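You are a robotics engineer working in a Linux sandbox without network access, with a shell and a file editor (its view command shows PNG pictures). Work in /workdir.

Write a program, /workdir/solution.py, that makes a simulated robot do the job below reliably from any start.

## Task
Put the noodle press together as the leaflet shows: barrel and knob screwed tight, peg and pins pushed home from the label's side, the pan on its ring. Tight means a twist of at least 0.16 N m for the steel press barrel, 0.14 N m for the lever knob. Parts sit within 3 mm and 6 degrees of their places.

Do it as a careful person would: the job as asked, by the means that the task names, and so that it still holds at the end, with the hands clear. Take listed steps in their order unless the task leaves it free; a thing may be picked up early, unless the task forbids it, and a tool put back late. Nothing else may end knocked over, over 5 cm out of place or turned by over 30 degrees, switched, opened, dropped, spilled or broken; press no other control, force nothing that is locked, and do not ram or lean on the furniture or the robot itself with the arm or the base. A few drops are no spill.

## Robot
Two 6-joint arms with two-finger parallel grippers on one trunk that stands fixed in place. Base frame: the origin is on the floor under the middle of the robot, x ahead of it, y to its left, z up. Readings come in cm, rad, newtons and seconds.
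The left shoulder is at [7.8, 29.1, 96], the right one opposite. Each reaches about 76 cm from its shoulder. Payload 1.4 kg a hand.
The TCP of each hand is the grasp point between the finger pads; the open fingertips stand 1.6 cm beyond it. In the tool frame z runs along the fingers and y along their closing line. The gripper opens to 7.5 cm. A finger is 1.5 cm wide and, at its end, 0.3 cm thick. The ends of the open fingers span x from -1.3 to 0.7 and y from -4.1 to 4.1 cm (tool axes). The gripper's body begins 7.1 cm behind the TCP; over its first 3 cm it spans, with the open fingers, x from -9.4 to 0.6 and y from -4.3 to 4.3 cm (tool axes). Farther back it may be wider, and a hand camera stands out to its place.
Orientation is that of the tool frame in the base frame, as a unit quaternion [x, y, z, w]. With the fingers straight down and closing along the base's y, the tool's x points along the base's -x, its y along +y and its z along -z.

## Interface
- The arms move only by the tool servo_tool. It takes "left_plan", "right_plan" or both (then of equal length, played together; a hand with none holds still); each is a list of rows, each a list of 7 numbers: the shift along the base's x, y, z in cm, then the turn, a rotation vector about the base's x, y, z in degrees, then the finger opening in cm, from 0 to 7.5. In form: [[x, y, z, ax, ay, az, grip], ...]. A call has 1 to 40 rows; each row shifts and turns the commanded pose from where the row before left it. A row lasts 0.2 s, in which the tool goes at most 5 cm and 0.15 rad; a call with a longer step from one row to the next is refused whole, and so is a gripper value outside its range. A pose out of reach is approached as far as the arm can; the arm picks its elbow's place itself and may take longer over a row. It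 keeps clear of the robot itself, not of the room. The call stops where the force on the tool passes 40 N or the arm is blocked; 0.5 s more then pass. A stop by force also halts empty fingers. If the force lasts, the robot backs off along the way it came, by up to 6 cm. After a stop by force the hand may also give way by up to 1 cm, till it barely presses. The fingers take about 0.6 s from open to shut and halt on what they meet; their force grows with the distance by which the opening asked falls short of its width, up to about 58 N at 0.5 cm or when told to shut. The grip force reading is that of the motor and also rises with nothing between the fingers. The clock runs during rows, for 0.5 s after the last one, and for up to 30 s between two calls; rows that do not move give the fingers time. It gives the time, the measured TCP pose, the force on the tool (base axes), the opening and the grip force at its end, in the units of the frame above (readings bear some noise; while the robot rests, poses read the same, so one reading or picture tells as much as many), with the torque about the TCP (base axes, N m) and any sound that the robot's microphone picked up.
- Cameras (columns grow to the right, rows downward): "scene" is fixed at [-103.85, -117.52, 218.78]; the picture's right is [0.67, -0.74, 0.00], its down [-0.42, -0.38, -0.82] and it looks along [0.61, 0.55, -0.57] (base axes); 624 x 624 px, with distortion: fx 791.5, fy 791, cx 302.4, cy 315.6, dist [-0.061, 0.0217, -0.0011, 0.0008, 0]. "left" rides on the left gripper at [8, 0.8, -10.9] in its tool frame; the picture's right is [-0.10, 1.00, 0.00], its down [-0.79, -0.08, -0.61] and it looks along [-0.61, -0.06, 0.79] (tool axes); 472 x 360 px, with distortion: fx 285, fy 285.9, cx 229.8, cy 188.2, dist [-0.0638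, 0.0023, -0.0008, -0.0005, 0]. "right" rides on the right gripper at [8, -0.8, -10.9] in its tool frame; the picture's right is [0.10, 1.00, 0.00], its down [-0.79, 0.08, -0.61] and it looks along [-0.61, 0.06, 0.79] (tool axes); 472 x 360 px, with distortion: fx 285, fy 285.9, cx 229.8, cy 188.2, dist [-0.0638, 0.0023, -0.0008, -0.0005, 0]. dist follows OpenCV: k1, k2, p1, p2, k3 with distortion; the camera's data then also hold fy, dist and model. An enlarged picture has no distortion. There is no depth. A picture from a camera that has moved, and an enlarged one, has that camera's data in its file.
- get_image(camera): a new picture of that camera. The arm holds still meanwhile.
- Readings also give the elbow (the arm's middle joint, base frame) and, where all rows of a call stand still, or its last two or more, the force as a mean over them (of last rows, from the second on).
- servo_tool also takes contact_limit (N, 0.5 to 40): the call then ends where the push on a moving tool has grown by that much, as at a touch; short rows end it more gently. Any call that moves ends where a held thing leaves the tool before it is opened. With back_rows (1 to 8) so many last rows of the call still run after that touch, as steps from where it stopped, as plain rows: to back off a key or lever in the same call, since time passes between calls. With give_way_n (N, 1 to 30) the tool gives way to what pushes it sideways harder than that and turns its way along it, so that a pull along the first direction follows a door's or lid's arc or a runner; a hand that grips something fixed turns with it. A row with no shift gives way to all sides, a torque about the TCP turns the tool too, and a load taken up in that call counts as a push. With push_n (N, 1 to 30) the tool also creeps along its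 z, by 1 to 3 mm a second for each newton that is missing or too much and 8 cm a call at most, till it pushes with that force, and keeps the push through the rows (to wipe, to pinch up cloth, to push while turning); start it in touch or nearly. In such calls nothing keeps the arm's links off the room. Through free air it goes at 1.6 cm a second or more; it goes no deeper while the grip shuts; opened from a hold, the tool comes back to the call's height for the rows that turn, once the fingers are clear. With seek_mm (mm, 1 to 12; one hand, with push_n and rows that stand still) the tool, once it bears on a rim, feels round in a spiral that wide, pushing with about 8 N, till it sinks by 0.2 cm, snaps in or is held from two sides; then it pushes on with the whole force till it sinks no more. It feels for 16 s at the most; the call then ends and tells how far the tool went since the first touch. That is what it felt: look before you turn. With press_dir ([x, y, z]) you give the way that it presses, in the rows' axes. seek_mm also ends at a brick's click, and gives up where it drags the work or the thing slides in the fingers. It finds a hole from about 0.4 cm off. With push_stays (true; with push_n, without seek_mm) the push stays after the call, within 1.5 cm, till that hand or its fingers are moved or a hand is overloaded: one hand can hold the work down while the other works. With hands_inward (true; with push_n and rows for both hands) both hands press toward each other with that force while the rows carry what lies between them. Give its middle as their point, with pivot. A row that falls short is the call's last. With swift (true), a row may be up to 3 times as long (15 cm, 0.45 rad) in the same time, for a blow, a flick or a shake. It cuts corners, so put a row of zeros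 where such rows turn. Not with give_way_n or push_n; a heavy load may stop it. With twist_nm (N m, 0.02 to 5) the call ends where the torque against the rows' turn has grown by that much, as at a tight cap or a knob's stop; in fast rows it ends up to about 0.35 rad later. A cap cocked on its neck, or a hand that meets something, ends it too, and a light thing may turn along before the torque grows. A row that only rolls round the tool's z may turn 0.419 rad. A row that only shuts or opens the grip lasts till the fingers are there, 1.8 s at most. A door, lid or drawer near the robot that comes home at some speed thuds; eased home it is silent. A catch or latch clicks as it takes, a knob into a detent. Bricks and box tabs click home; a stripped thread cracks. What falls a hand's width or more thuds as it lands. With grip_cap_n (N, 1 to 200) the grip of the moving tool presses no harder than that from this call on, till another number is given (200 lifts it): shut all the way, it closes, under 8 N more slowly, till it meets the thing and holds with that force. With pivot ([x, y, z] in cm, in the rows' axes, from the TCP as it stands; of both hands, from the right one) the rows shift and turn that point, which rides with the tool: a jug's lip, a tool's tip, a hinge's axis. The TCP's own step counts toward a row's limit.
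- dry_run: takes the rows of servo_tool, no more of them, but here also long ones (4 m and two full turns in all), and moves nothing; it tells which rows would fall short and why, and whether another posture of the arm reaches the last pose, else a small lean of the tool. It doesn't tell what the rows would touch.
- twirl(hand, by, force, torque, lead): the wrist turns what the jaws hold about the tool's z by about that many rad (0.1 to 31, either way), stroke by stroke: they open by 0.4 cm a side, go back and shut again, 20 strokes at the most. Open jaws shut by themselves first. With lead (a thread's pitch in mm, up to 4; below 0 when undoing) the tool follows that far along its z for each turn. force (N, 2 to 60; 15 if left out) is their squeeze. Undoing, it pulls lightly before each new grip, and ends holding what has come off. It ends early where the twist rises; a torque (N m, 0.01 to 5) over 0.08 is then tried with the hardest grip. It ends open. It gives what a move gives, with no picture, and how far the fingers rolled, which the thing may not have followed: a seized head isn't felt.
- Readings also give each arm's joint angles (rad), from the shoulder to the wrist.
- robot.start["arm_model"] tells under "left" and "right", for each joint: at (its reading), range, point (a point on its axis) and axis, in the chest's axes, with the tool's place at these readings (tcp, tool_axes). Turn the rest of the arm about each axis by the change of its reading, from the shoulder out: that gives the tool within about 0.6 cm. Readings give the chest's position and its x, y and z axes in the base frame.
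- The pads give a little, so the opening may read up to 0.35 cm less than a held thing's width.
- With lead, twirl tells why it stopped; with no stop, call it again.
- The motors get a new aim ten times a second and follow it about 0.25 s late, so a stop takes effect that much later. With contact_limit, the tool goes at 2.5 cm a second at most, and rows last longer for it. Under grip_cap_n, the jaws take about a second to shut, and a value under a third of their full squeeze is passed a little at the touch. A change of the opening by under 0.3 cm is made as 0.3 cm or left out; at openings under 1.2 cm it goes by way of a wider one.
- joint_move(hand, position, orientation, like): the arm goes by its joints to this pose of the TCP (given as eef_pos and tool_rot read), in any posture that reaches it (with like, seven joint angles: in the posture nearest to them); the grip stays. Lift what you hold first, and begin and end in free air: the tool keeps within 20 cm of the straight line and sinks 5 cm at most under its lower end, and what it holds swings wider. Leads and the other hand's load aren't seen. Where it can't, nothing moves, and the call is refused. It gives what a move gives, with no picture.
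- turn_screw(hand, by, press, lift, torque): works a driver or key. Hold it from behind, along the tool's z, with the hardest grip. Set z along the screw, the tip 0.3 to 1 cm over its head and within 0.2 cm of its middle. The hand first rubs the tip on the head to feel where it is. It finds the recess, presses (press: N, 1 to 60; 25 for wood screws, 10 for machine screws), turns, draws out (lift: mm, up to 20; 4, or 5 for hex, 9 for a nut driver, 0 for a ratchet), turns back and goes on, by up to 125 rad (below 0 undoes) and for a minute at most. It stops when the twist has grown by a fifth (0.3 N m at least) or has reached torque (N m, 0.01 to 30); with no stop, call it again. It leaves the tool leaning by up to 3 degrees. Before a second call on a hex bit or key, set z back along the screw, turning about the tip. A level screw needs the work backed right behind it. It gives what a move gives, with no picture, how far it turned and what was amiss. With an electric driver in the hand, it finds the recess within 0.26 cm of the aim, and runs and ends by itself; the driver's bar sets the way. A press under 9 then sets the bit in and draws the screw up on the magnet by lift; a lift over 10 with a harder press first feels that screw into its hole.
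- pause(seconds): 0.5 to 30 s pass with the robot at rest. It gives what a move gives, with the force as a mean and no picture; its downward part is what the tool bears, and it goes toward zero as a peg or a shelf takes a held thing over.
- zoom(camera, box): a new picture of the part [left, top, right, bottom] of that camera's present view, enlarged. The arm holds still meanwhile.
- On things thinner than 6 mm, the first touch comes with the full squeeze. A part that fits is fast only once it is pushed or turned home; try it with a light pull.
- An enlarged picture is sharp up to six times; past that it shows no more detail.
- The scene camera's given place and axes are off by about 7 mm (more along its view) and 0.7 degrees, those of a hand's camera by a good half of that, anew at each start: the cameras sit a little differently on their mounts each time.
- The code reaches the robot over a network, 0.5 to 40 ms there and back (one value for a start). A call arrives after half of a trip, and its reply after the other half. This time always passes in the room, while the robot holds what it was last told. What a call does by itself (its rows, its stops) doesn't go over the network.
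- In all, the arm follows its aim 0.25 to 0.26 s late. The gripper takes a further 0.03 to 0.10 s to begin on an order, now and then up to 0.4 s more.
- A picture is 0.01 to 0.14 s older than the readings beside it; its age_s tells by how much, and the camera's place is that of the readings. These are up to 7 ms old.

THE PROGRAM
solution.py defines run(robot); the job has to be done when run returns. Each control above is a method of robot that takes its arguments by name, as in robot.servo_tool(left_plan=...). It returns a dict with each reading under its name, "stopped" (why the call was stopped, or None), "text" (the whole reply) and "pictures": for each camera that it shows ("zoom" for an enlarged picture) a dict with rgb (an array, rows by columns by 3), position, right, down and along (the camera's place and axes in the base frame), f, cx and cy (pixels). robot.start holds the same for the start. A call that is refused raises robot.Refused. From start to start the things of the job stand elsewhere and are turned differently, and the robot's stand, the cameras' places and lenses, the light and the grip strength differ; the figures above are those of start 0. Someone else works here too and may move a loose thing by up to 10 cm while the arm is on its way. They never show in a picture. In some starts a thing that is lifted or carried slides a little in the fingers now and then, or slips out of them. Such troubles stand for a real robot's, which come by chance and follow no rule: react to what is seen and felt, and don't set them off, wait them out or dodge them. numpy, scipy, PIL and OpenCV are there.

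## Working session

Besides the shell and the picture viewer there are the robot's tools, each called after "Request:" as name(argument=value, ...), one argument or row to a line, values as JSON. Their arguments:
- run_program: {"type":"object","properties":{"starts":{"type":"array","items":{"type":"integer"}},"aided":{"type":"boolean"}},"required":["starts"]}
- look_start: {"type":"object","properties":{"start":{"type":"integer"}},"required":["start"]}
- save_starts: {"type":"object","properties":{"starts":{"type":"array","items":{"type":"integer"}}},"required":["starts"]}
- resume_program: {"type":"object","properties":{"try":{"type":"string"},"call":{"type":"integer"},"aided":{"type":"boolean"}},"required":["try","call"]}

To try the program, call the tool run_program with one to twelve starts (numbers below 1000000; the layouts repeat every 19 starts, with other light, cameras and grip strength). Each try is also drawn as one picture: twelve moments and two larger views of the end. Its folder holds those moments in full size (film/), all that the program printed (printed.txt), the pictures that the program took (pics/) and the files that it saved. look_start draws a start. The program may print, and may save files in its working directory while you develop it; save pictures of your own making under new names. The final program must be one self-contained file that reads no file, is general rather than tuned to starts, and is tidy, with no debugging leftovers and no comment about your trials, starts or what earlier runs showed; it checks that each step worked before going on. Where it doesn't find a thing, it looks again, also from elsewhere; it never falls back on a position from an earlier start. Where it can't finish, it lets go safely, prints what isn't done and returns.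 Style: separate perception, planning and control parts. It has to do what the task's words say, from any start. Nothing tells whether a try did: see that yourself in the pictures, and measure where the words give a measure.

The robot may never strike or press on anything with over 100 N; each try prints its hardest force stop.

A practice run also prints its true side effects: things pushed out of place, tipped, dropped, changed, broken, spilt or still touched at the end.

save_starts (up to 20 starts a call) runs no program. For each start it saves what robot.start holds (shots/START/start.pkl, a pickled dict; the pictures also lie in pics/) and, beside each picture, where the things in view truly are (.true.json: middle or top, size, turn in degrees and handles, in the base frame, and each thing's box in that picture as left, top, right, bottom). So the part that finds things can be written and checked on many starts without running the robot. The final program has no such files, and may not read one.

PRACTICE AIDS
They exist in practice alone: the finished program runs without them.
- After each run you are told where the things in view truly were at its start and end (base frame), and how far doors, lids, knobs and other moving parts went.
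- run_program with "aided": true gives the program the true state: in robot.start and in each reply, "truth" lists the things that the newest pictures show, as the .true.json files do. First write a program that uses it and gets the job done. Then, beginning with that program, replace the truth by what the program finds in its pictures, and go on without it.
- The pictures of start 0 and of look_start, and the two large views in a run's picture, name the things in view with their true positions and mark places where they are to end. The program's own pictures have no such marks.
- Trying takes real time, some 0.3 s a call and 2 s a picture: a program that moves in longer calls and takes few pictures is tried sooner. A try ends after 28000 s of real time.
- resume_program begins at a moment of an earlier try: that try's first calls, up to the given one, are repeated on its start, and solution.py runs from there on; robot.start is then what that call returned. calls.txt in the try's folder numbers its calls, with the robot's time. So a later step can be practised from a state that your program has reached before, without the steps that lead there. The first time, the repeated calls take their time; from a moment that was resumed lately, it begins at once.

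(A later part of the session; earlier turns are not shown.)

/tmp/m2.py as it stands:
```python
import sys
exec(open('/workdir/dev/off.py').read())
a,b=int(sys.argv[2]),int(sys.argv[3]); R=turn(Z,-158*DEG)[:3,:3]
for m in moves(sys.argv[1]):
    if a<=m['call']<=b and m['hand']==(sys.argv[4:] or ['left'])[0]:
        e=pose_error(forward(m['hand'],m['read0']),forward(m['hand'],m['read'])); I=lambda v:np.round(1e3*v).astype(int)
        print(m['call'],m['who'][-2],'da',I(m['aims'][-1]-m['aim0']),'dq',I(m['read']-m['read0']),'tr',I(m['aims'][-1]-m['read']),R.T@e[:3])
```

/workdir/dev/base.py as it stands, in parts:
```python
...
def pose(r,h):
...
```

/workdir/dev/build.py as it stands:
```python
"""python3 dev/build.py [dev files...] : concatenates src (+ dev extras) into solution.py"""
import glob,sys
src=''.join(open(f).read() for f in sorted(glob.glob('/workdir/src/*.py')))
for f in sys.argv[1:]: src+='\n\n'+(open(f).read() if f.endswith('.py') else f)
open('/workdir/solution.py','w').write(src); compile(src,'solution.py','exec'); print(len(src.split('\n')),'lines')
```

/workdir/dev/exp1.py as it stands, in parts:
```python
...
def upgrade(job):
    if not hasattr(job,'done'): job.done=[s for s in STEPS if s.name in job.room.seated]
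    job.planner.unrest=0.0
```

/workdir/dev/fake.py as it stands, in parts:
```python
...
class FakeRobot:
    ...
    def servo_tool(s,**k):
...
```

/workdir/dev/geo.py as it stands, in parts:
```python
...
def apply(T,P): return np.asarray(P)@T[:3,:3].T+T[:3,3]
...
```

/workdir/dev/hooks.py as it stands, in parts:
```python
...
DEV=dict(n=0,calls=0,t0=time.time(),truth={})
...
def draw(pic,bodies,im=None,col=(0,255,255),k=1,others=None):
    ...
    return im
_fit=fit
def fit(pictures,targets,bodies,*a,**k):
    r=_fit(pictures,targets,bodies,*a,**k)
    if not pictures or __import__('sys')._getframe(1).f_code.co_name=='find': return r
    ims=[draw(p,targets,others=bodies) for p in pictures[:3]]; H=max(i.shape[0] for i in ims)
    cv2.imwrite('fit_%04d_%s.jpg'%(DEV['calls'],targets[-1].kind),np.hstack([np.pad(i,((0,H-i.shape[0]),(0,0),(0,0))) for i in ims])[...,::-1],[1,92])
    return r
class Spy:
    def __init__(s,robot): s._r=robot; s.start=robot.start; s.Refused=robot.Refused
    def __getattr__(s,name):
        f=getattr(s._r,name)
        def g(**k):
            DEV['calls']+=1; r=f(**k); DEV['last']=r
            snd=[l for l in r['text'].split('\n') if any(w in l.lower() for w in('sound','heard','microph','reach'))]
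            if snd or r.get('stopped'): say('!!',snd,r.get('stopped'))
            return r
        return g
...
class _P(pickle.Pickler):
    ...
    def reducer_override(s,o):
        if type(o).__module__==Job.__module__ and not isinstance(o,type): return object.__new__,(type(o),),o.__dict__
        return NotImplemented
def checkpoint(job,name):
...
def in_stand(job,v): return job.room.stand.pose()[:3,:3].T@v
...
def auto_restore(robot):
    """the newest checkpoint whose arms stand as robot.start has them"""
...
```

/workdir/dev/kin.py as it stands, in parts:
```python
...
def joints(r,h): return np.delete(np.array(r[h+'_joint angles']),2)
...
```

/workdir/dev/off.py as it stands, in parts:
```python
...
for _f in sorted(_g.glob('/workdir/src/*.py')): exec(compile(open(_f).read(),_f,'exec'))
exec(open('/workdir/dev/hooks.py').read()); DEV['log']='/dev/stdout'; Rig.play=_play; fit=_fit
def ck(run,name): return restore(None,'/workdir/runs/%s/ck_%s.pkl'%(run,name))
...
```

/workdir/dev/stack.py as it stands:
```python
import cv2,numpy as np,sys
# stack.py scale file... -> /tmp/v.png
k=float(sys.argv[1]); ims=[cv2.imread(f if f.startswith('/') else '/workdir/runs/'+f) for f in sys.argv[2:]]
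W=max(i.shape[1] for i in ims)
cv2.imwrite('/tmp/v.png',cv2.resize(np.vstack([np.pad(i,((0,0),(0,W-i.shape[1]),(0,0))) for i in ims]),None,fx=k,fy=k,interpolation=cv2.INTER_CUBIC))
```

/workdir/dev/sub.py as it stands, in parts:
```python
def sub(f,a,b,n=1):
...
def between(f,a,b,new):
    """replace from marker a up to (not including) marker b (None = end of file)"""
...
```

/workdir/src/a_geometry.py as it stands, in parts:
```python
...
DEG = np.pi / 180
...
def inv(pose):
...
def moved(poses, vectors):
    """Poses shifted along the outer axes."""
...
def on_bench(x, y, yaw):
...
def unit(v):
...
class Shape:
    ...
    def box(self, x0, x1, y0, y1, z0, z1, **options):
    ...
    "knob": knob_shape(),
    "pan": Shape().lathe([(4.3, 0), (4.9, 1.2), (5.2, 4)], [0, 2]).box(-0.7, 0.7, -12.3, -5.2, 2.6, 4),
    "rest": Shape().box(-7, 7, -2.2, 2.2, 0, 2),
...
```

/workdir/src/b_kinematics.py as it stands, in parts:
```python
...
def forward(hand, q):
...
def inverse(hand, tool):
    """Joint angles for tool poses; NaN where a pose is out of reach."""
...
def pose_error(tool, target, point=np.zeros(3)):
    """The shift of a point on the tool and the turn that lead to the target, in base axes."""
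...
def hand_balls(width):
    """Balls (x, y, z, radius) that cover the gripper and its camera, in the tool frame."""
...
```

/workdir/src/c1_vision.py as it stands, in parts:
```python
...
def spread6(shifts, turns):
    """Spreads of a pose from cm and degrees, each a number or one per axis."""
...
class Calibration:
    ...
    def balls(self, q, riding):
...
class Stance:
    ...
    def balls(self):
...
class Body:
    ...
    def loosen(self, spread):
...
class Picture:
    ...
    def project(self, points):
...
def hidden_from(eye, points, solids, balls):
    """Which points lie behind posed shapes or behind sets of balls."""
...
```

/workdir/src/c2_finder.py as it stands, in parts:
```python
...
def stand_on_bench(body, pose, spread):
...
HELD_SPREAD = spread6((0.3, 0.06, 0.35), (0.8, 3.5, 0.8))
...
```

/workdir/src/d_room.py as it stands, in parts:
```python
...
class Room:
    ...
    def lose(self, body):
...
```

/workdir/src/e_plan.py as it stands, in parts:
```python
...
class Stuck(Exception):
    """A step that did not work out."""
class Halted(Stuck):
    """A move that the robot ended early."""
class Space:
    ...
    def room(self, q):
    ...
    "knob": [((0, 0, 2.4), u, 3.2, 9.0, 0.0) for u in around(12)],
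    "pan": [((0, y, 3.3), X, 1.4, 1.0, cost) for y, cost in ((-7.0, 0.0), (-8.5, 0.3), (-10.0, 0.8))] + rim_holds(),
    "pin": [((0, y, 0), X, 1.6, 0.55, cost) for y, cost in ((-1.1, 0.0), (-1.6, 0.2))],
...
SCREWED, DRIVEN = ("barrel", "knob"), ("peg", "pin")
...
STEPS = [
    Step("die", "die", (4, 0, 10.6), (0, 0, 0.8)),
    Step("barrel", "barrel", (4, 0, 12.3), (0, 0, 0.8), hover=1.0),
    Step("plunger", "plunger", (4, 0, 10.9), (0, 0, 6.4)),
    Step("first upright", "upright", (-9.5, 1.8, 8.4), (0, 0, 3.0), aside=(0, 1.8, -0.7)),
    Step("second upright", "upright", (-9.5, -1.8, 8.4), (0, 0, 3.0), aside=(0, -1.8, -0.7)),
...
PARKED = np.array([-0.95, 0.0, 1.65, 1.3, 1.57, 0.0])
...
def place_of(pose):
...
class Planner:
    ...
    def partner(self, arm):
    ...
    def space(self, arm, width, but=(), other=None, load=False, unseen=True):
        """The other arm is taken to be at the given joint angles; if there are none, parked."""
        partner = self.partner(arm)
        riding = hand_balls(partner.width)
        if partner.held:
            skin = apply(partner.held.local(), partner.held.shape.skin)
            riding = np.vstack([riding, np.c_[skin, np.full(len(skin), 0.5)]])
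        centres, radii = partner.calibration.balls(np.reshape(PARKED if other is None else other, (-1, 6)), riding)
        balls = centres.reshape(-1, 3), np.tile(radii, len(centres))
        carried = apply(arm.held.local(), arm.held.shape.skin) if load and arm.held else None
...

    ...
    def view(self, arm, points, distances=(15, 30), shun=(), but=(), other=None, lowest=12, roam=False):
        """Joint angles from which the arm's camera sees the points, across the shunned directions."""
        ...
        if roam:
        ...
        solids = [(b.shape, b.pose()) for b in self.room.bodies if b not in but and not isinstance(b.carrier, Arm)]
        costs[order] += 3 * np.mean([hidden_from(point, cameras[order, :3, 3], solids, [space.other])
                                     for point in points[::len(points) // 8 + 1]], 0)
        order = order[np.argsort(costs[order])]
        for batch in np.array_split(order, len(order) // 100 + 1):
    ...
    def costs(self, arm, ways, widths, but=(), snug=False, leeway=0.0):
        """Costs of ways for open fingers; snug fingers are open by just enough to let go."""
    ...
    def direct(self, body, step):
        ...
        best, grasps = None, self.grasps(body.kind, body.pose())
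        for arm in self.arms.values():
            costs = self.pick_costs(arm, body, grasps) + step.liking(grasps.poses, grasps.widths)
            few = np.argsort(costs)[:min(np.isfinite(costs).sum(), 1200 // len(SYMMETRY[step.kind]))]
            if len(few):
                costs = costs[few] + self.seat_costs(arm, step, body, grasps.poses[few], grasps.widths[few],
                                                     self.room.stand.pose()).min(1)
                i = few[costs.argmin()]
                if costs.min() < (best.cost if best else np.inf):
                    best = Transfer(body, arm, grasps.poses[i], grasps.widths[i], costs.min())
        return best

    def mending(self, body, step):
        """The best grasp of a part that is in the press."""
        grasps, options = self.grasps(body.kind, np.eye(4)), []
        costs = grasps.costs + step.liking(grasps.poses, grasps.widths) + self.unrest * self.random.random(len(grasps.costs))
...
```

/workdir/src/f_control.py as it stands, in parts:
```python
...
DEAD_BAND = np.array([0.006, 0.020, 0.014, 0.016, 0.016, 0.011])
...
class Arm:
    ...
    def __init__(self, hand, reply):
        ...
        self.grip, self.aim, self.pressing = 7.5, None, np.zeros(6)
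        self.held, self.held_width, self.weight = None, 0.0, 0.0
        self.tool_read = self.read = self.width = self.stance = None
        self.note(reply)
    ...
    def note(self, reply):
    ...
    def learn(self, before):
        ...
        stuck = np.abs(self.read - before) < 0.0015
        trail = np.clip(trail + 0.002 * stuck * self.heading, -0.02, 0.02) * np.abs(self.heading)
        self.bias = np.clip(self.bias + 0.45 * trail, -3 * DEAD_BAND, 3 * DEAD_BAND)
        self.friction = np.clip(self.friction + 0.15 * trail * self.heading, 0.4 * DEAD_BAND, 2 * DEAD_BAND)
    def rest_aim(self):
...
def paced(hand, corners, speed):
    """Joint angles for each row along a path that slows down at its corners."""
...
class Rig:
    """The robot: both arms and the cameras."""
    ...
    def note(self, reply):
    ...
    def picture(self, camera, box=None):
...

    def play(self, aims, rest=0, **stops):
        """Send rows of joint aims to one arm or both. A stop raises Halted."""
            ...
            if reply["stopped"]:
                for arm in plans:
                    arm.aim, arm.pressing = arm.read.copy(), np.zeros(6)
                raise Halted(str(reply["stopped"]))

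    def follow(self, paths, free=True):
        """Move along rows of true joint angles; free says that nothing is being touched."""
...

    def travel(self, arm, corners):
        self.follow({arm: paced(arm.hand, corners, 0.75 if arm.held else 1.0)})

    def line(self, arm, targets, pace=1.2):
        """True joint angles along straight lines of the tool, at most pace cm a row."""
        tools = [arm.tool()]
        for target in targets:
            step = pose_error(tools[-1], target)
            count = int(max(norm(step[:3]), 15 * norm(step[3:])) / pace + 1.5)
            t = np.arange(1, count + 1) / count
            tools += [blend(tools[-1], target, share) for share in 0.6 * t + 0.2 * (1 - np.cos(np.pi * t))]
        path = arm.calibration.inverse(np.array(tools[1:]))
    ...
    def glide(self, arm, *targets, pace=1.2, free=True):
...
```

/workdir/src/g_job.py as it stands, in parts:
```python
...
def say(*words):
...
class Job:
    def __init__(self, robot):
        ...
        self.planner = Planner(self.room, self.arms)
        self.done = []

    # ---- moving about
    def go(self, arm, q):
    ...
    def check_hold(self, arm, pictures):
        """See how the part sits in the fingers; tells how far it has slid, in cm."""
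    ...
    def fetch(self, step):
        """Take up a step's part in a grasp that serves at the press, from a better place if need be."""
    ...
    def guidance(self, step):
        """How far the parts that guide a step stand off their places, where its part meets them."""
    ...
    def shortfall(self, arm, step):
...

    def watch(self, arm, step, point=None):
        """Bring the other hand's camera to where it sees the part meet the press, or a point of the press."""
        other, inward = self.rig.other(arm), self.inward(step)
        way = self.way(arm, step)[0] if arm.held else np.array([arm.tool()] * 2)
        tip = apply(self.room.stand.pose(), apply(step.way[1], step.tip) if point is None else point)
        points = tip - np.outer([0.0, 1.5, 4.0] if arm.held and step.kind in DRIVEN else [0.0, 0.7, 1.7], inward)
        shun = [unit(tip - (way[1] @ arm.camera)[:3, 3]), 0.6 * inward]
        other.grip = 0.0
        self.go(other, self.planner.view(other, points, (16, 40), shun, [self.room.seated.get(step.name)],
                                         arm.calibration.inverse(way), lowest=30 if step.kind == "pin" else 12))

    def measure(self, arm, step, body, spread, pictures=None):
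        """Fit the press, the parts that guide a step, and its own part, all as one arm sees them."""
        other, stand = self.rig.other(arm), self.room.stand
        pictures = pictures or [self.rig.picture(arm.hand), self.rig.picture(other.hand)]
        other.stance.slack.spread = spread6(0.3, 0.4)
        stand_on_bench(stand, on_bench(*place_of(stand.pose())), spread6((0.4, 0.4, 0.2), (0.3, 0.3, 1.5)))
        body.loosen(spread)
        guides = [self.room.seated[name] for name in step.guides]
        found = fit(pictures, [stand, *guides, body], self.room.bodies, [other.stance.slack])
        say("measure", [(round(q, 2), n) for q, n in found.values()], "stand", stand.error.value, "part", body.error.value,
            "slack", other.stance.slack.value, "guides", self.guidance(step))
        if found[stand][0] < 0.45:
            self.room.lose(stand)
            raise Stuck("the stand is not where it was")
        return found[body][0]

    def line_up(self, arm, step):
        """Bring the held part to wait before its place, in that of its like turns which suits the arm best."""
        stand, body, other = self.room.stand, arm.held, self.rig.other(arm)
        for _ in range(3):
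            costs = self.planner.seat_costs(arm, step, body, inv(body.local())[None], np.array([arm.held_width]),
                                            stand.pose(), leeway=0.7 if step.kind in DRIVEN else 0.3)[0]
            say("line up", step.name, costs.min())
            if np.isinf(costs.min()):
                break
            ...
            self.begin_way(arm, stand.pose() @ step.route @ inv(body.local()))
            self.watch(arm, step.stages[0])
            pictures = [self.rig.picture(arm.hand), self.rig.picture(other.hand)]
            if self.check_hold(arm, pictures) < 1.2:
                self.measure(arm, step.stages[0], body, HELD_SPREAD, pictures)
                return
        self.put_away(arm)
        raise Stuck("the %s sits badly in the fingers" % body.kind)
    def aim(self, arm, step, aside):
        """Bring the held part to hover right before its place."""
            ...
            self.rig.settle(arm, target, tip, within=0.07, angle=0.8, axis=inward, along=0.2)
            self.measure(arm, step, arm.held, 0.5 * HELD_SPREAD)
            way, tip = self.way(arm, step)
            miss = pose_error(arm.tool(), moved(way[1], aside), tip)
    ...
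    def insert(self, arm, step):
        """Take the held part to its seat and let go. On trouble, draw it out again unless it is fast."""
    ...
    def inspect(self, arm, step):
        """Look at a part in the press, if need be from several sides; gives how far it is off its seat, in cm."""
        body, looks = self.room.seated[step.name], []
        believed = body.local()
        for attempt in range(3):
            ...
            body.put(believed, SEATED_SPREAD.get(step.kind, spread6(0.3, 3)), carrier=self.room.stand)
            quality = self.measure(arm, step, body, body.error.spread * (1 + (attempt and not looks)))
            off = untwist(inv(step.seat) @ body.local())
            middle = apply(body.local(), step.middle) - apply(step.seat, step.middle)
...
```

```bash
cd /workdir
python3 - <<'E'
exec(open('dev/sub.py').read())
sub('f_','''        self.held, self.held_width, self.weight = None, 0.0, 0.0
''','''        self.held, self.held_width, self.weight, self.aim_in_doubt = None, 0.0, 0.0, False
''')
sub('f_','''        trail = np.clip(trail + 0.002 * stuck * self.heading, -0.02, 0.02) * np.abs(self.heading)
''','''        self.aim_in_doubt |= bool((np.abs(trail * self.heading) > 0.012 + DEAD_BAND).any())
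        trail = np.clip(trail + 0.002 * stuck * self.heading, -0.02, 0.02) * np.abs(self.heading)
''')
sub('f_','''        self.bias = np.clip(self.bias + 0.45 * trail, -3 * DEAD_BAND, 3 * DEAD_BAND)''','''        self.bias = np.clip(self.bias + 0.45 * trail, -1.5 * DEAD_BAND, 1.5 * DEAD_BAND)''')
sub('f_','''                for arm in plans:
                    arm.aim, arm.pressing = arm.read.copy(), np.zeros(6)
                raise Halted(str(reply["stopped"]))
''','''                for arm in self.arms.values():
                    arm.aim, arm.pressing, arm.aim_in_doubt = arm.read.copy(), np.zeros(6), True
                raise Halted(str(reply["stopped"]))

    def set_aim(self, arm, aim):
        """Rows only shift the commanded pose; a move by the joints sets it outright."""
        tool = forward(arm.hand, aim)
        with contextlib.suppress(self.robot.Refused):
            reply = self.robot.joint_move(hand=arm.hand, position=tool[:3, 3].tolist(), like=np.insert(aim, 2, 0).tolist(),
                                          orientation=Rotation.from_matrix(tool[:3, :3]).as_quat().tolist())
            say("set_aim", arm.hand, (1e3 * (aim - arm.read)).round(), (1e3 * (aim - np.delete(reply[arm.hand + "_joint angles"], 2))).round())
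            arm.aim, arm.pressing, arm.aim_in_doubt = aim, np.zeros(6), bool(reply["stopped"])
            self.note(reply)
''')
sub('f_','''    def travel(self, arm, corners):
        self.follow({arm: paced(arm.hand, corners, 0.75 if arm.held else 1.0)})
''','''    def travel(self, arm, corners):
        """A long move through free air."""
        arm.bias = 0.5 * arm.bias
        if arm.aim_in_doubt:
            self.set_aim(arm, arm.rest_aim())
        self.follow({arm: paced(arm.hand, corners, 0.75 if arm.held else 1.0)})
        if arm.aim_in_doubt and np.abs(arm.joints() - corners[-1]).max() < 0.12:
            self.set_aim(arm, arm.aim)
        if np.abs(arm.joints() - corners[-1]).max() > 0.06:
            raise Halted("the %s arm has not arrived" % arm.hand)
''')
sub('f_','''    def play(self, aims, rest=0, **stops):''','''    def close_up(self, picture, point, span=15.0):
        """An enlarged part of a picture that has just been taken, about span cm wide around a point."""
        seen = apply(inv(picture.pose()), point)
        half = np.clip(span / 2 * picture.focal[0] / seen[2], 60, 150) * picture.size / picture.size[0]
        middle = np.clip(picture.project(seen), half, picture.size - half)
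        return self.picture(picture.camera, np.r_[middle - half, middle + half])

    def play(self, aims, rest=0, **stops):''')
sub('e_','''        costs[order] += 3 * np.mean([hidden_from(point, cameras[order, :3, 3], solids, [space.other])
                                     for point in points[::len(points) // 8 + 1]], 0)
''','''        partner = self.partner(arm)
        screens = [partner.calibration.balls(at, hand_balls(partner.width)) for at in ([PARKED] if other is None else other[:2])]
        for point in points:
            eyes = cameras[order, :3, 3] + 1.2 * self.random.normal(size=(3, len(order), 3))
            costs[order] += 6 / len(points) * hidden_from(point, eyes.reshape(-1, 3), solids, screens).reshape(3, -1).mean(0)
''')
between('g_','''    def watch(self, arm, step, point=None):''','''    def line_up(self, arm, step):''','''    def watch(self, arm, step, point=None):
        """Bring the other hand's camera to where it sees the part meet the press, or a point of the press, from a new side."""
        other, inward = self.rig.other(arm), self.inward(step)
        way = self.way(arm, step)[0] if arm.held else np.array([arm.tool()] * 2)
        self.focus = apply(self.room.stand.pose(), apply(step.way[1], step.tip) if point is None else point)
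        points = self.focus - np.outer([-0.2, 1.5, 4.0] if arm.held and step.kind in DRIVEN else [-0.1, 0.7, 1.7], inward)
        eyes = [(way[1] @ arm.camera)[:3, 3]] + [p.pose()[:3, 3] for p in self.sights if p.camera == other.hand][:1]
        other.grip = 0.0
        self.go(other, self.planner.view(other, points, (16, 40), [unit(self.focus - eye) for eye in eyes] + [0.6 * inward],
                                         [self.room.seated.get(step.name)], arm.calibration.inverse(way),
                                         lowest=30 if step.kind == "pin" else 12))

    def look(self, *arms):
        """Add a picture and a close-up from each of these hands to the sights that still hold."""
        wide = [self.rig.picture(arm.hand) for arm in arms]
        earlier = [p for p in self.sights if not any(p.stance is arm.stance for arm in arms)]
        self.sights = wide + [self.rig.close_up(p, self.focus) for p in wide] + earlier[-4:]

    def measure(self, arm, step, body, spread):
        """Fit the press, the parts that guide a step, and its own part to the sights, all as one arm reads its pose."""
        stand, slacks = self.room.stand, [p.stance.slack for p in self.sights if p.camera != arm.hand]
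        for slack in slacks:
            slack.spread = spread6(0.25, 0.4)
        stand_on_bench(stand, on_bench(*place_of(stand.pose())), spread6((0.4, 0.4, 0.2), (0.3, 0.3, 1.5)))
        body.loosen(spread)
        guides = [self.room.seated[name] for name in step.guides]
        found = fit(self.sights, [stand, *guides, body], self.room.bodies, slacks)
        say("measure", [(round(q, 2), n) for q, n in found.values()], "stand", stand.error.value, "part", body.error.value,
            "slack", slacks[0].value, "guides", self.guidance(step))
        if found[stand][0] < 0.4:
            self.room.lose(stand)
            raise Stuck("the stand is not where it was")
        return found[body][0]

''')
sub('g_','''            self.watch(arm, step.stages[0])
            pictures = [self.rig.picture(arm.hand), self.rig.picture(other.hand)]
            if self.check_hold(arm, pictures) < 1.2:
                self.measure(arm, step.stages[0], body, HELD_SPREAD, pictures)
                return
''','''            self.sights = []
            self.watch(arm, step.stages[0])
            self.look(arm, other)
            if self.check_hold(arm, self.sights) < 1.2:
                self.measure(arm, step.stages[0], body, HELD_SPREAD)
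                return
''')
sub('g_','''            self.measure(arm, step, arm.held, 0.5 * HELD_SPREAD)
''','''            self.look(arm, self.rig.other(arm))
            self.measure(arm, step, arm.held, 0.5 * HELD_SPREAD)
''')
sub('g_','''            quality = self.measure(arm, step, body, body.error.spread * (1 + (attempt and not looks)))
''','''            self.look(*[self.rig.other(arm)] if attempt else self.arms.values())
            quality = self.measure(arm, step, body, body.error.spread * (1 + (attempt and not looks)))
''')
sub('g_','''        body, looks = self.room.seated[step.name], []
''','''        body, looks, self.sights = self.room.seated[step.name], [], []
''')
sub('g_','''        self.done = []
''','''        self.done, self.sights, self.focus = [], [], None
''')
sub('a_','.box(-0.7, 0.7, -12.3, -5.2, 2.6, 4)','.box(-0.8, 0.8, -12.3, -5.2, 2.6, 4)')
sub('e_','((0, y, 3.3), X, 1.4, 1.0, cost)','((0, y, 3.3), X, 1.6, 1.0, cost)')
E
cat dev/sub.py; cat src/d_room.py | sed -n 1,79p
```

```text
def sub(f,a,b,n=1):
    f=f if '/' in f else __import__('glob').glob('/workdir/src/%s*'%f)[0]
    s=open(f).read(); assert s.count(a)>=1,(f,a)
    if n==1: assert s.count(a)==1,(f,a,s.count(a))
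    open(f,'w').write(s.replace(a,b))
def between(f,a,b,new):
    """replace from marker a up to (not including) marker b (None = end of file)"""
    f=f if '/' in f else __import__('glob').glob('/workdir/src/%s*'%f)[0]
    s=open(f).read(); assert s.count(a)==1,(f,a,s.count(a)); i=s.index(a); j=len(s) if b is None else s.index(b,i+1)
    open(f,'w').write(s[:i]+new+s[j:])


# ======================================================================================
# Perception 3: what is believed about the bench
# ======================================================================================

FIXTURES = ("leaflet", "block", "rest")
INVENTORY = ("leaflet", "pan", "lever", "block", "rest", "upright", "upright", "plunger", "head", "die", "knob",
             "peg", "pin", "pin", "barrel")

# The space that things may fill as long as their places are not known.
UNSEEN = (Shape().box(0, 100, -100, 100, 60, 95.5, edges=False).box(64, 100, -100, 100, 60, 103, edges=False)
          .box(74, 100, -100, 100, 60, 180, edges=False))
WALL = Shape().box(0, 30, -120, 120, 60, 200, edges=False)
REACH_AREA = np.array([(x, y) for x in np.arange(15, 80, 2.5) for y in np.arange(-60, 86, 2.5)])


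class Room:
    """The things whose places are known, and the kinds of those that are missing."""

    def __init__(self):
        self.bodies, self.seated, self.stand = [], {}, None
        self.missing, self.last_seen = list(INVENTORY), []
        self.obstacles, self.top = [], True
        self.bench = self.off_bench = np.zeros((0, 2))

    def loose(self):
        return [b for b in self.bodies if b.carrier is None and b is not self.stand and b.kind not in FIXTURES]

    def solids(self, but=()):
        """Shapes, poses and extra berths of all that stands still."""
        found = list(self.obstacles)
        for body in self.bodies:
            if body not in but and (body.carrier is None or body.carrier is self.stand):
                free = body.carrier is None and body is not self.stand
                found.append((body.shape, body.pose(), free * (0.6 if body.kind == "upright" else 0.2)))
        return found

    def map_bench(self, top):
        """Take over the cells of the bench's top; a wall may stand behind its far edge."""
        cells = np.argwhere(np.ones(CELLS, bool)[::3, ::3]) * 3
        inside, rim = (cv2.morphologyEx(top.astype(np.uint8), op, np.ones((7, 7)))[tuple(cells.T)] > 0
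                       for op in (cv2.MORPH_ERODE, cv2.MORPH_GRADIENT))
        self.top, self.bench, self.off_bench = top, CORNER + CELL * cells[inside], CORNER + CELL * cells[rim]
        self.obstacles = [(WALL, shift(self.bench[:, 0].max(), 0, 0), 0.0)]

    def lose(self, body):
        self.last_seen.append(body.middle())
        self.missing.append(body.kind)
        if body is not self.stand:
            self.bodies.remove(body)

    def check(self, pictures):
        """Give up the belief in things on the bench whose places show the bare bench."""
        for body in [b for b in self.bodies if b.carrier is None and b.kind not in self.missing]:
            shares = np.array([colour_agreement(p, body, self.bodies) for p in pictures])
            if shares[:, 2].sum() > 150 and shares[:, 2] @ (shares[:, 1] - shares[:, 0]) > 0.15 * shares[:, 2].sum():
                stand_on_bench(body, body.pose(), on_top(0.5, 3))
                if fit([p for p, share in zip(pictures, shares) if share[2] > 30], [body], self.bodies)[body][0] < 0.42:
                    self.lose(body)

    def seek(self, pictures, upset):
        """Look for the missing things in the pictures; upset things may lie on any side."""
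        if "stand" in self.missing:
            others = [b for b in self.bodies if b.carrier is None and b is not self.stand]
            found, _ = Finder(pictures, others, self.top).find("stand", [np.eye(4)], 3)
            if found is None:
                return
            stand_on_bench(self.stand, found.pose(), on_top(0.3, 2))
            self.missing.remove("stand")
        finder = Finder(pictures, self.bodies, self.top)
        for kind in sorted(self.missing, key=INVENTORY.index):
            found, _ = finder.find(kind, rest_poses(kind)[:None if upset else 1], lean=2.0 if upset else 0.1)
            if found is not None:
                finder.accept(found)
                self.bodies.append(found)
                self.missing.remove(kind)
        if not self.missing:
            self.last_seen = []
```

```bash
cd /workdir && python3 - <<'E'
exec(open('dev/sub.py').read())
between('dev/hooks.py','_fit=fit\n','class Spy:','''_fit=fit
def sheet(pictures,targets,bodies):
    ims=[cv2.resize(draw(p,targets,others=bodies),(472,360)) for p in pictures[:4]]
    if len(ims)==3: ims.append(0*ims[0])
    return np.hstack(ims) if len(ims)<3 else np.vstack([np.hstack(ims[:2]),np.hstack(ims[2:])])
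def fit(pictures,targets,bodies,*a,**k):
    r=_fit(pictures,targets,bodies,*a,**k)
    if not pictures or __import__('sys')._getframe(1).f_code.co_name in('find','fit_held'): return r
    cv2.imwrite('fit_%04d_%s.jpg'%(DEV['calls'],targets[-1].kind),sheet(pictures,targets,bodies)[...,::-1],[1,90])
    return r
''')
sub('dev/hooks.py',"return object.__new__,(type(o),),o.__dict__","return object.__new__,(type(o),),({**o.__dict__,'_tones':None,'_paints':None} if isinstance(o,Picture) else o.__dict__)")
sub('dev/exp1.py',"    job.planner.unrest=0.0\n","""    job.planner.unrest=0.0
    if not hasattr(job,'sights'):
        job.sights,job.focus=[],None
        for a in job.arms.values(): a.aim_in_doubt=True; a.bias=np.zeros(6)
""")
E
cat > dev/exp5.py <<'E'
def run(robot):
    robot=Spy(robot)
    try: run2(robot)
    except Exception: say(traceback.format_exc())
def run2(robot):
    job=auto_restore(robot); upgrade(job); rig=job.rig
    step=STEPS[len(job.done)]; arm=job.fetch(step); job.line_up(arm,step); S=job.room.stand.pose()[:3,:3]
    for k,off in enumerate([(0.3,0,0),(-0.3,0,0),(0,-0.3,0),(0.25,-0.25,0),(0.12,-0.12,0)]):
        job.aim(arm,step,S@off)
        if k==0: checkpoint(job,'aimed')
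        (*_,goal),tip=job.way(arm,step)
        def at(w): e=pose_error(goal,arm.tool(),tip); say(w,'at',in_stand(job,e[:3]),'deg',in_stand(job,e[3:])/DEG,'F',in_stand(job,arm.force))
        at('before %s'%(off,)); t=DEV['last']['time']
        r=robot.servo_tool(**{arm.hand+'_plan':[[0.0]*7]*3},push_n=8,seek_mm=6,press_dir=[0,0,-1]); rig.note(r)
        say('TEXT',[l for l in r['text'].split('\n') if not l.startswith(('left_','right_','chest','time'))],'took',r['time']-t); at('after')
        rig.set_aim(arm,arm.rest_aim()); at('relaxed')
        rig.glide(arm,moved(arm.tool(),(job.shortfall(arm,step)-step.depth-0.5)*job.inward(step)),pace=0.3,free=False); at('out')
        job.watch(arm,step); job.sights=[]
E
python3 dev/build.py dev/hooks.py dev/exp1.py dev/exp5.py
```

```text
2872 lines
```

Request:
resume_program(
  try="027_start45",
  call=260,
)

```text
start 45: the program ran to its end; ended at 655 s after 38 calls; force stops 0; side effects: np cheek is still touched; picture: runs/030_start45/film.png
truly, at the start (base frame, cm): noodle press stand middle [54.3, 26.0, 83.9], turned -91.0 degrees; brass noodle die middle [48.4, 45.5, 75.2], turned -9.0 degrees; forked plunger middle [38.1, 58.0, 79.0], turned 164.0 degrees; press upright middle [67.1, -22.0, 82.5], turned 57.0 degrees; press upright middle [29.6, -11.0, 82.5], turned 147.0 degrees; head block middle [73.2, -7.9, 74.9], turned -122.0 degrees; press lever middle [34.8, 23.2, 75.3], turned -128.0 degrees; long wooden peg middle [34.6, 6.2, 75.6], turned -76.0 degrees; red-headed steel pin middle [40.8, -24.2, 74.6], turned -149.0 degrees; red-headed steel pin middle [25.4, 5.2, 74.6], turned 16.0 degrees; small noodle pan middle [71.0, 60.3, 76.0], turned 163.0 degrees; steel press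 barrel middle [39.7, 42.1, 76.5], turned 150.0 degrees; lever knob middle [40.4, -16.3, 75.7], turned -119.0 degrees; pin rest middle [34.9, 1.1, 75.0], turned -76.0 degrees; slotted block middle [52.0, -2.0, 75.3], turned -90.0 degrees
truly, at the end (base frame, cm): noodle press stand middle [42.1, 24.3, 83.9], turned -160.0 degrees; brass noodle die middle [38.3, 23.0, 85.9], turned -41.0 degrees; forked plunger middle [38.3, 23.0, 90.0], turned -160.0 degrees; press upright middle [50.2, 29.2, 94.4], turned 20.0 degrees; press upright middle [51.6, 25.9, 91.0], turned -160.0 degrees; head block middle [73.2, -7.9, 74.9], turned -122.0 degrees; press lever middle [31.0, 66.2, 75.3], turned -96.0 degrees; long wooden peg middle [34.6, 6.2, 75.6], turned -76.0 degrees; red-headed steel pin middle [40.8, -24.2, 74.6], turned -149.0 degrees; red-headed steel pin middle [25.4, 5.2, 74.6], turned 16.0 degrees; small noodle pan middle [71.0, 60.3, 76.0], turned 163.0 degrees; steel press barrel middle [38.3, 23.0, 89.0], turned -127.0 degrees; lever knob middle [40.4, -16.3, 75.7], turned -119.0 degrees; pin rest middle [34.9, 1.1, 75.0], turned -76.0 degrees; slotted block middle [52.0, -2.0, 75.3], turned -90.0 degrees; noodle press leaflet middle [81.7, 25.5, 87.3], turned -90.0 degrees
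```

```bash
cd /workdir && cut -c1-330 runs/030_start45/log.txt | tail -32; ls runs/030_start45/*.jpg
```

```text
[260] resumed /workdir/runs/027_start45/ck_first_upright.pkl
[260] relay upright right [57.   9.5 -0. ] 3.87 0.0
[261] set_aim right [0. 0. 0. 0. 0. 0.] [ 2.  2.  2. -2. -1. -0.]
[263] refind upright 0.73 134 [ 0.11 -0.01  0.02]
[266] grip upright right 1.56 [ 0.03  0.04 -0.03  0.   -0.    0.  ]
[268] set_aim left [0. 0. 0. 0. 0. 0.] [ 1. -1. -0.  1.  1.  0.]
[271] hold upright 0.78 0.6 [ 0.03  0.03  0.03 -0.   -0.04  0.01] down [ 0.86 -0.    0.51]
[278] refind upright 0.76 212 [-0.36  0.21  0.02]
[278] fetch second upright left 1.87 [ 0.64  0.   -0.77]
[281] refind upright 0.78 193 [-0.25  0.04 -0.01]
[284] grip upright left 1.51 [-0.03  0.07 -0.02  0.    0.    0.  ]
[285] line up second upright 0.81
[292] hold upright 0.75 0.12 [ 0.02  0.05 -0.04 -0.    0.   -0.  ] down [0.64 0.   0.77]
[292] measure [(0.6, 679), (0.77, 969)] stand [-0.21  0.4   0.11  0.    0.   -0.  ] part [ 0.01 -0.   -0.07  0.01  0.    0.01] slack [ 0.36 -0.03 -0.13 -0.   -0.01  0.01] guides [0. 0. 0.]
[298] measure [(0.58, 1221), (0.78, 1929)] stand [ 0.04 -0.01  0.1   0.   -0.    0.  ] part [-0.01  0.   -0.01  0.   -0.    0.  ] slack [ 0.28 -0.04 -0.02 -0.   -0.01  0.01] guides [0. 0. 0.]
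[298] miss [-0.02 -0.04  0.02] [-0.2   0.22 -0.24]
[298] CHECKPOINT aimed real 530 s
[298] before (0.3, 0, 0) at [0.32 0.04 3.43] deg [ 0.2  -0.22  0.24] F [-1.27 -0.63  2.  ]
[298] Traceback (most recent call last):
  File "solution.py", line 2856, in run
    try: run2(robot)
         ~~~~^^^^^^^
  File "solution.py", line 2866, in run2
    at('before %s'%(off,)); t=DEV['last']['time']
                              ~~~~~~~~~~~^^^^^^^^
KeyError: 'time'

runs/030_start45/fit_0263_upright.jpg
runs/030_start45/fit_0278_upright.jpg
runs/030_start45/fit_0281_upright.jpg
runs/030_start45/fit_0292_upright.jpg
runs/030_start45/fit_0298_upright.jpg
```

View /workdir/runs/030_start45/fit_0298_upright.jpg

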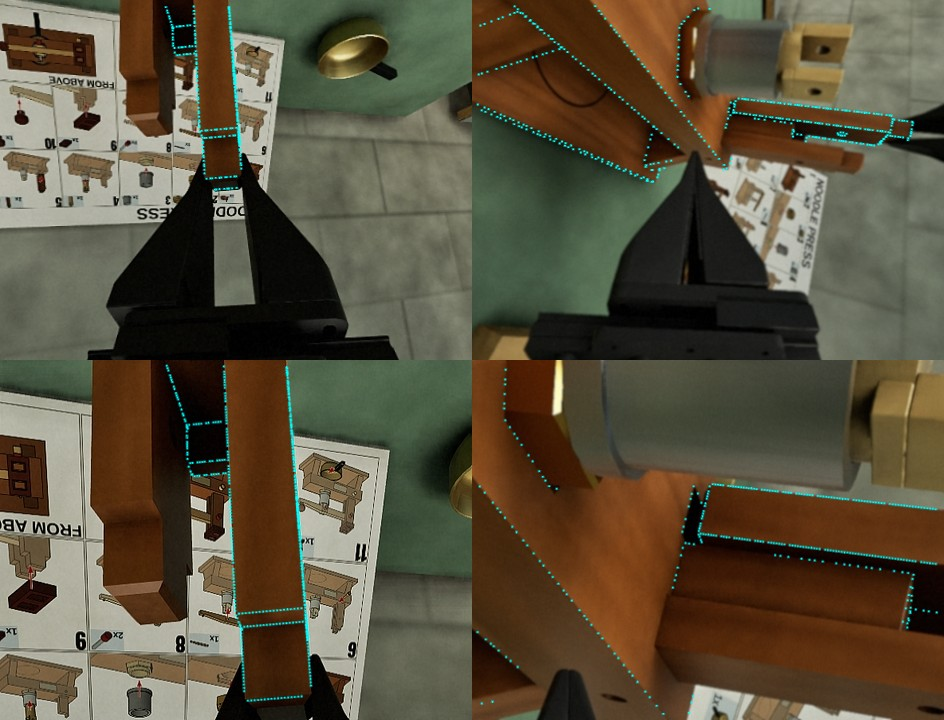

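```bash
cd /workdir && python3 - <<'E'
exec(open('dev/sub.py').read())
sub('dev/exp5.py',"step=STEPS[len(job.done)]; arm=job.fetch(step); job.line_up(arm,step); S=","step=STEPS[len(job.done)]; arm=job.arms['left']\n    if not arm.held: arm=job.fetch(step); job.line_up(arm,step)\n    S=")
sub('dev/exp5.py',"t=DEV['last']['time']","t=DEV['time']")
sub('dev/hooks.py',"DEV['last']=r\n","DEV['last']=r; DEV['time']=r.get('time',DEV.get('time',0))\n")
E
python3 dev/build.py dev/hooks.py dev/exp1.py dev/exp5.py
```

```text
2874 lines
```

Request:
resume_program(
  try="030_start45",
  call=298,
)

```text
start 45: the program ran to its end; ended at 855 s after 158 calls; force stops 0; side effects: np cheek is still touched; picture: runs/031_start45/film.png
truly, at the start (base frame, cm): noodle press stand middle [54.3, 26.0, 83.9], turned -91.0 degrees; brass noodle die middle [48.4, 45.5, 75.2], turned -9.0 degrees; forked plunger middle [38.1, 58.0, 79.0], turned 164.0 degrees; press upright middle [67.1, -22.0, 82.5], turned 57.0 degrees; press upright middle [29.6, -11.0, 82.5], turned 147.0 degrees; head block middle [73.2, -7.9, 74.9], turned -122.0 degrees; press lever middle [34.8, 23.2, 75.3], turned -128.0 degrees; long wooden peg middle [34.6, 6.2, 75.6], turned -76.0 degrees; red-headed steel pin middle [40.8, -24.2, 74.6], turned -149.0 degrees; red-headed steel pin middle [25.4, 5.2, 74.6], turned 16.0 degrees; small noodle pan middle [71.0, 60.3, 76.0], turned 163.0 degrees; steel press barrel middle [39.7, 42.1, 76.5], turned 150.0 degrees; lever knob middle [40.4, -16.3, 75.7], turned -119.0 degrees; pin rest middle [34.9, 1.1, 75.0], turned -76.0 degrees; slotted block middle [52.0, -2.0, 75.3], turned -90.0 degrees
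truly, at the end (base frame, cm): noodle press stand middle [41.2, 24.5, 83.9], turned -161.0 degrees; brass noodle die middle [37.4, 23.1, 85.9], turned -41.0 degrees; forked plunger middle [37.5, 23.1, 90.0], turned -160.0 degrees; press upright middle [49.4, 29.6, 93.6], turned 19.0 degrees; press upright middle [50.8, 25.9, 91.0], turned -161.0 degrees; press lever middle [31.0, 66.2, 75.3], turned -96.0 degrees; long wooden peg middle [34.6, 6.2, 75.6], turned -76.0 degrees; red-headed steel pin middle [40.8, -24.2, 74.6], turned -149.0 degrees; red-headed steel pin middle [25.4, 5.2, 74.6], turned 16.0 degrees; small noodle pan middle [71.0, 60.3, 76.0], turned 163.0 degrees; steel press barrel middle [37.4, 23.1, 89.0], turned -127.0 degrees; lever knob middle [40.4, -16.3, 75.7], turned -119.0 degrees; pin rest middle [34.9, 1.1, 75.0], turned -76.0 degrees; slotted block middle [52.0, -2.0, 75.3], turned -90.0 degrees; noodle press leaflet middle [81.7, 25.5, 87.3], turned -90.0 degrees
```

```bash
cd /workdir && grep -v "miss\|set_aim" runs/031_start45/log.txt | cut -c1-400 | tail -42
```

```text
[298] resumed /workdir/runs/030_start45/ck_aimed.pkl
[302] measure [(0.59, 1214), (0.78, 1933)] stand [-0.01 -0.01  0.11  0.    0.    0.  ] part [-0.   -0.01 -0.01 -0.   -0.    0.  ] slack [ 0.3  -0.03 -0.03 -0.   -0.01  0.  ] guides [0. 0. 0.]
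[302] CHECKPOINT aimed real 54 s
[302] before (0.3, 0, 0) at [0.32 0.05 3.43] deg [ 0.19 -0.2   0.21] F [-1.27 -0.63  2.  ]
[303] !! [] stopped in row 3 (left hand): it sank and bears again, or is held from two sides; the commanded pose is now the measured one
[303] TEXT ["left joints allow a turn about the tool's z of: [2.443, -1.745]", 'the left tool went since the first touch: [0.24, -0.09, -3.09]', 'stopped in row 3 (left hand): it sank and bears again, or is held from two sides; the commanded pose is now the measured one'] took 670.6
[303] after at [-2.08  0.36  0.05] deg [-0.06  7.17  0.56] F [-1.61 -0.03  8.18]
[304] relaxed at [-2.14  0.16  0.04] deg [-0.07  7.13  0.82] F [ 1.58 -0.02  1.2 ]
[305] out at [-2.15  0.13  3.29] deg [-0.01  7.14  0.91] F [ 5.07 -3.1  -4.6 ]
[319] measure [(0.61, 537), (0.81, 830)] stand [ 0.08 -0.07  0.03 -0.   -0.    0.  ] part [-0.15  0.01  0.03 -0.    0.14  0.  ] slack [ 0.19 -0.11 -0.04 -0.   -0.01  0.  ] guides [0. 0. 0.]
[331] measure [(0.59, 1092), (0.77, 1618)] stand [-0.12 -0.21  0.17  0.    0.    0.  ] part [-0.05 -0.02  0.08 -0.   -0.   -0.  ] slack [ 0.11 -0.03 -0.24 -0.   -0.    0.  ] guides [0. 0. 0.]
[339] measure [(0.5, 1240), (0.74, 1655)] stand [ 0.94 -0.82 -0.24  0.    0.01 -0.01] part [ 0.08  0.01 -0.08  0.    0.02  0.01] slack [-1.18 -0.18 -0.44  0.   -0.01  0.01] guides [0. 0. 0.]
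[339] before (-0.3, 0, 0) at [ 0.86 -1.25  3.96] deg [-0.13 -0.8   0.09] F [ 2.62 -2.8  -2.22]
[340] TEXT ["left joints allow a turn about the tool's z of: [2.443, -1.745]", 'the left tool went since the first touch: [-0.42, 0.57, -0.05]'] took 21.0
[340] after at [-1.75 -1.32  0.4 ] deg [ 2.91  8.45 -0.71] F [0.81 0.04 7.25]
[341] relaxed at [-1.79 -1.04  0.5 ] deg [ 2.96  8.66 -0.74] F [-1.05  2.79  0.41]
[342] out at [ 0.42 -1.95  0.51] deg [ 1.32  4.51 -0.61] F [  0.19   0.8  -12.8 ]
[356] measure [(0.51, 658), (0.69, 920)] stand [ 0.08  0.82 -0.32  0.01  0.01 -0.02] part [-0.02  0.01  0.13  0.01 -0.03 -0.02] slack [-1.53  0.09  0.74  0.   -0.01  0.01] guides [0. 0. 0.]
[369] measure [(0.53, 1193), (0.7, 1896)] stand [-1.5   0.13  0.54  0.01 -0.    0.  ] part [-0.13 -0.01  0.1  -0.   -0.02 -0.01] slack [-0.03  0.25 -0.37 -0.01 -0.01 -0.  ] guides [0. 0. 0.]
[382] measure [(0.56, 1013), (0.72, 1878)] stand [-0.52  0.31  0.17  0.01  0.01  0.  ] part [-0.03  0.02 -0.29  0.    0.02  0.  ] slack [ 0.19 -0.18 -0.11 -0.01 -0.    0.01] guides [0. 0. 0.]
[382] before (0, -0.3, 0) at [0.35 0.18 4.2 ] deg [ 0.61  1.08 -0.01] F [-0.27 -1.2   1.88]
[383] !! [] stopped in row 3 (left hand): it sank and bears again, or is held from two sides; the commanded pose is now the measured one
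[383] TEXT ["left joints allow a turn about the tool's z of: [2.443, -1.745]", 'the left tool went since the first touch: [0.18, 0.07, -0.63]', 'stopped in row 3 (left hand): it sank and bears again, or is held from two sides; the commanded pose is now the measured one'] took 6.0
[383] after at [-0.49  0.17  1.08] deg [0.8  2.29 0.67] F [-0.04 -0.34  5.34]
[384] relaxed at [-0.46  0.3   1.08] deg [0.8  2.31 0.47] F [ 3.09 -0.79 -1.93]
[385] out at [-0.69  0.32  3.69] deg [0.77 2.63 0.4 ] F [ 4.88 -3.55 -4.99]
[399] measure [(0.64, 399), (0.81, 1013)] stand [ 0.31 -0.19 -0.02  0.    0.   -0.01] part [ 0.13 -0.04  0.08 -0.01  0.01  0.  ] slack [ 0.11 -0.08  0.09 -0.   -0.01  0.01] guides [0. 0. 0.]
[410] measure [(0.62, 754), (0.78, 1959)] stand [ 0.15  0.13 -0.12  0.   -0.    0.01] part [-0.05  0.    0.06 -0.    0.    0.  ] slack [ 0.1   0.    0.15 -0.   -0.    0.  ] guides [0. 0. 0.]
[410] before (0.25, -0.25, 0) at [ 0.32 -0.19  3.45] deg [ 0.21  0.57 -0.13] F [-4.97  3.12  1.1 ]
[411] TEXT ["left joints allow a turn about the tool's z of: [2.443, -1.745]", 'the left tool went since the first touch: [-0.42, 0.03, -0.37]'] took 18.9
[411] after at [-3.17  0.33  3.25] deg [ 2.78 14.41  2.66] F [-0.9  -0.03  8.15]
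[412] relaxed at [-3.33  0.39  3.4 ] deg [ 2.63 14.72  2.36] F [ 2.09 -1.95 -0.9 ]
[413] out at [-3.37  0.44  3.63] deg [ 2.66 14.76  2.34] F [ 3.55 -2.64 -3.7 ]
[427] measure [(0.63, 496), (0.8, 860)] stand [-0.13 -0.08  0.08 -0.   -0.   -0.  ] part [-0.07 -0.01 -0.23 -0.01  0.21  0.01] slack [ 0.16  0.19 -0.1   0.01 -0.    0.  ] guides [0. 0. 0.]
[439] measure [(0.64, 924), (0.81, 1667)] stand [-0.   -0.04  0.06 -0.01  0.    0.  ] part [-0.07 -0.    0.06 -0.   -0.   -0.  ] slack [ 0.19  0.11  0.02  0.   -0.01  0.  ] guides [0. 0. 0.]
[451] measure [(0.64, 945), (0.79, 1681)] stand [ 0.    0.03  0.06 -0.    0.   -0.  ] part [-0.01 -0.    0.01 -0.    0.   -0.  ] slack [ 0.19  0.13 -0.01  0.   -0.01  0.  ] guides [0. 0. 0.]
[451] before (0.12, -0.12, 0) at [ 0.07 -0.17  3.46] deg [ 0.88  0.06 -1.34] F [1.05 0.61 2.  ]
[452] !! [] stopped in row 3 (left hand): it sank and bears again, or is held from two sides; the commanded pose is now the measured one
[452] TEXT ["left joints allow a turn about the tool's z of: [2.269, -1.745]", 'the left tool went since the first touch: [0.0, 0.39, -1.23]', 'stopped in row 3 (left hand): it sank and bears again, or is held from two sides; the commanded pose is now the measured one'] took 8.8
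[452] after at [-1.76  0.17  1.81] deg [2.36 5.39 0.11] F [-0.24  0.24  6.91]
[453] relaxed at [-1.78  0.1   1.78] deg [2.28 5.36 0.14] F [ 0.19 -0.69  1.  ]
[454] out at [-0.77 -0.    1.86] deg [1.8  3.15 0.04] F [-0.97 -0.04 -9.3 ]
```

```bash
cd /workdir && python3 dev/stack.py 0.75 runs/031_start45/fit_0331_upright.jpg runs/031_start45/fit_0339_upright.jpg; python3 /tmp/m2.py 031_start45 320 336 left | cut -c1-260
```

```text
320 settle da [   0 -113  207 -225   53    0] dq [  -1 -117  212 -210   31    0] tr [ -5 -24  14 -34  15  -7] [ 0.28 -0.75 -0.32]
321 settle da [  0  48   0 -14 -39 -12] dq [  0   9   6 -21 -17 -10] tr [ -5  15   8 -26  -7 -10] [-0.25  0.38 -0.37]
322 settle da [ 0  0  0  0  0 -7] dq [ 0  1  0 -1  0 -3] tr [ -5  14   8 -26  -7 -14] [-0.02 -0.   -0.06]
323 settle da [ 0  0  0  0  0 -3] dq [ 0  0  0  0 -3 -4] tr [ -5  13   8 -25  -4 -13] [ 0.    0.02 -0.01]
324 settle da [ 0  0  0  0  0 -4] dq [ 1  3 -1  2  1 -4] tr [ -5  10   9 -27  -5 -13] [-0.   -0.01 -0.12]
325 settle da [  0 -45   0   0   0   0] dq [-1 -8  2 -2 -3 -5] tr [ -4 -27   8 -25  -2  -8] [ 0.03 -0.04  0.31]
326 settle da [ 0 -2  0  0  0  0] dq [ 0 -4 -1  0  1  1] tr [ -5 -25   8 -25  -2  -8] [0.02 0.   0.17]
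327 settle da [ 0 44  0  0  0  0] dq [ 1 10  0  0  2 -1] tr [ -5  10   8 -26  -4  -8] [-0.05  0.02 -0.41]
332 glide da [ 47   0 -50  63  74  44] dq [ 36   0 -18  32  54  28] tr [  7  10 -23   5  16   8] [0.59 0.61 0.41]
333 settle da [ 0  0 -3  0  0  0] dq [ 0  3 -7  5  0  2] tr [  7   7 -20   0  16   6] [-0.05  0.02  0.07]
334 settle da [0 0 0 0 0 5] dq [ 0 -1  1 -1  0  0] tr [  7   7 -21   1  15  11] [-0.01  0.    0.01]
335 settle da [0 0 0 0 0 2] dq [0 0 0 0 0 0] tr [  7   7 -21   1  15  13] [0. 0. 0.][ WARN:0@0.006] global loadsave.cpp:275 findDecoder imread_('/workdir/runs/runs/031_start45/fit_0331_upright.jpg'): can't open/read file: check file path/integrity
[ WARN:0@0.006] global loadsave.cpp:275 findDecoder imread_('/workdir/runs/runs/031_start45/fit_0339_upright.jpg'): can't open/read file: check file path/integrity
Traceback (most recent call last):
  File "/workdir/dev/stack.py", line 4, in <module>
    W=max(i.shape[1] for i in ims)
  File "/workdir/dev/stack.py", line 4, in <genexpr>
    W=max(i.shape[1] for i in ims)
          ^^^^^^^
AttributeError: 'NoneType' object has no attribute 'shape'
```

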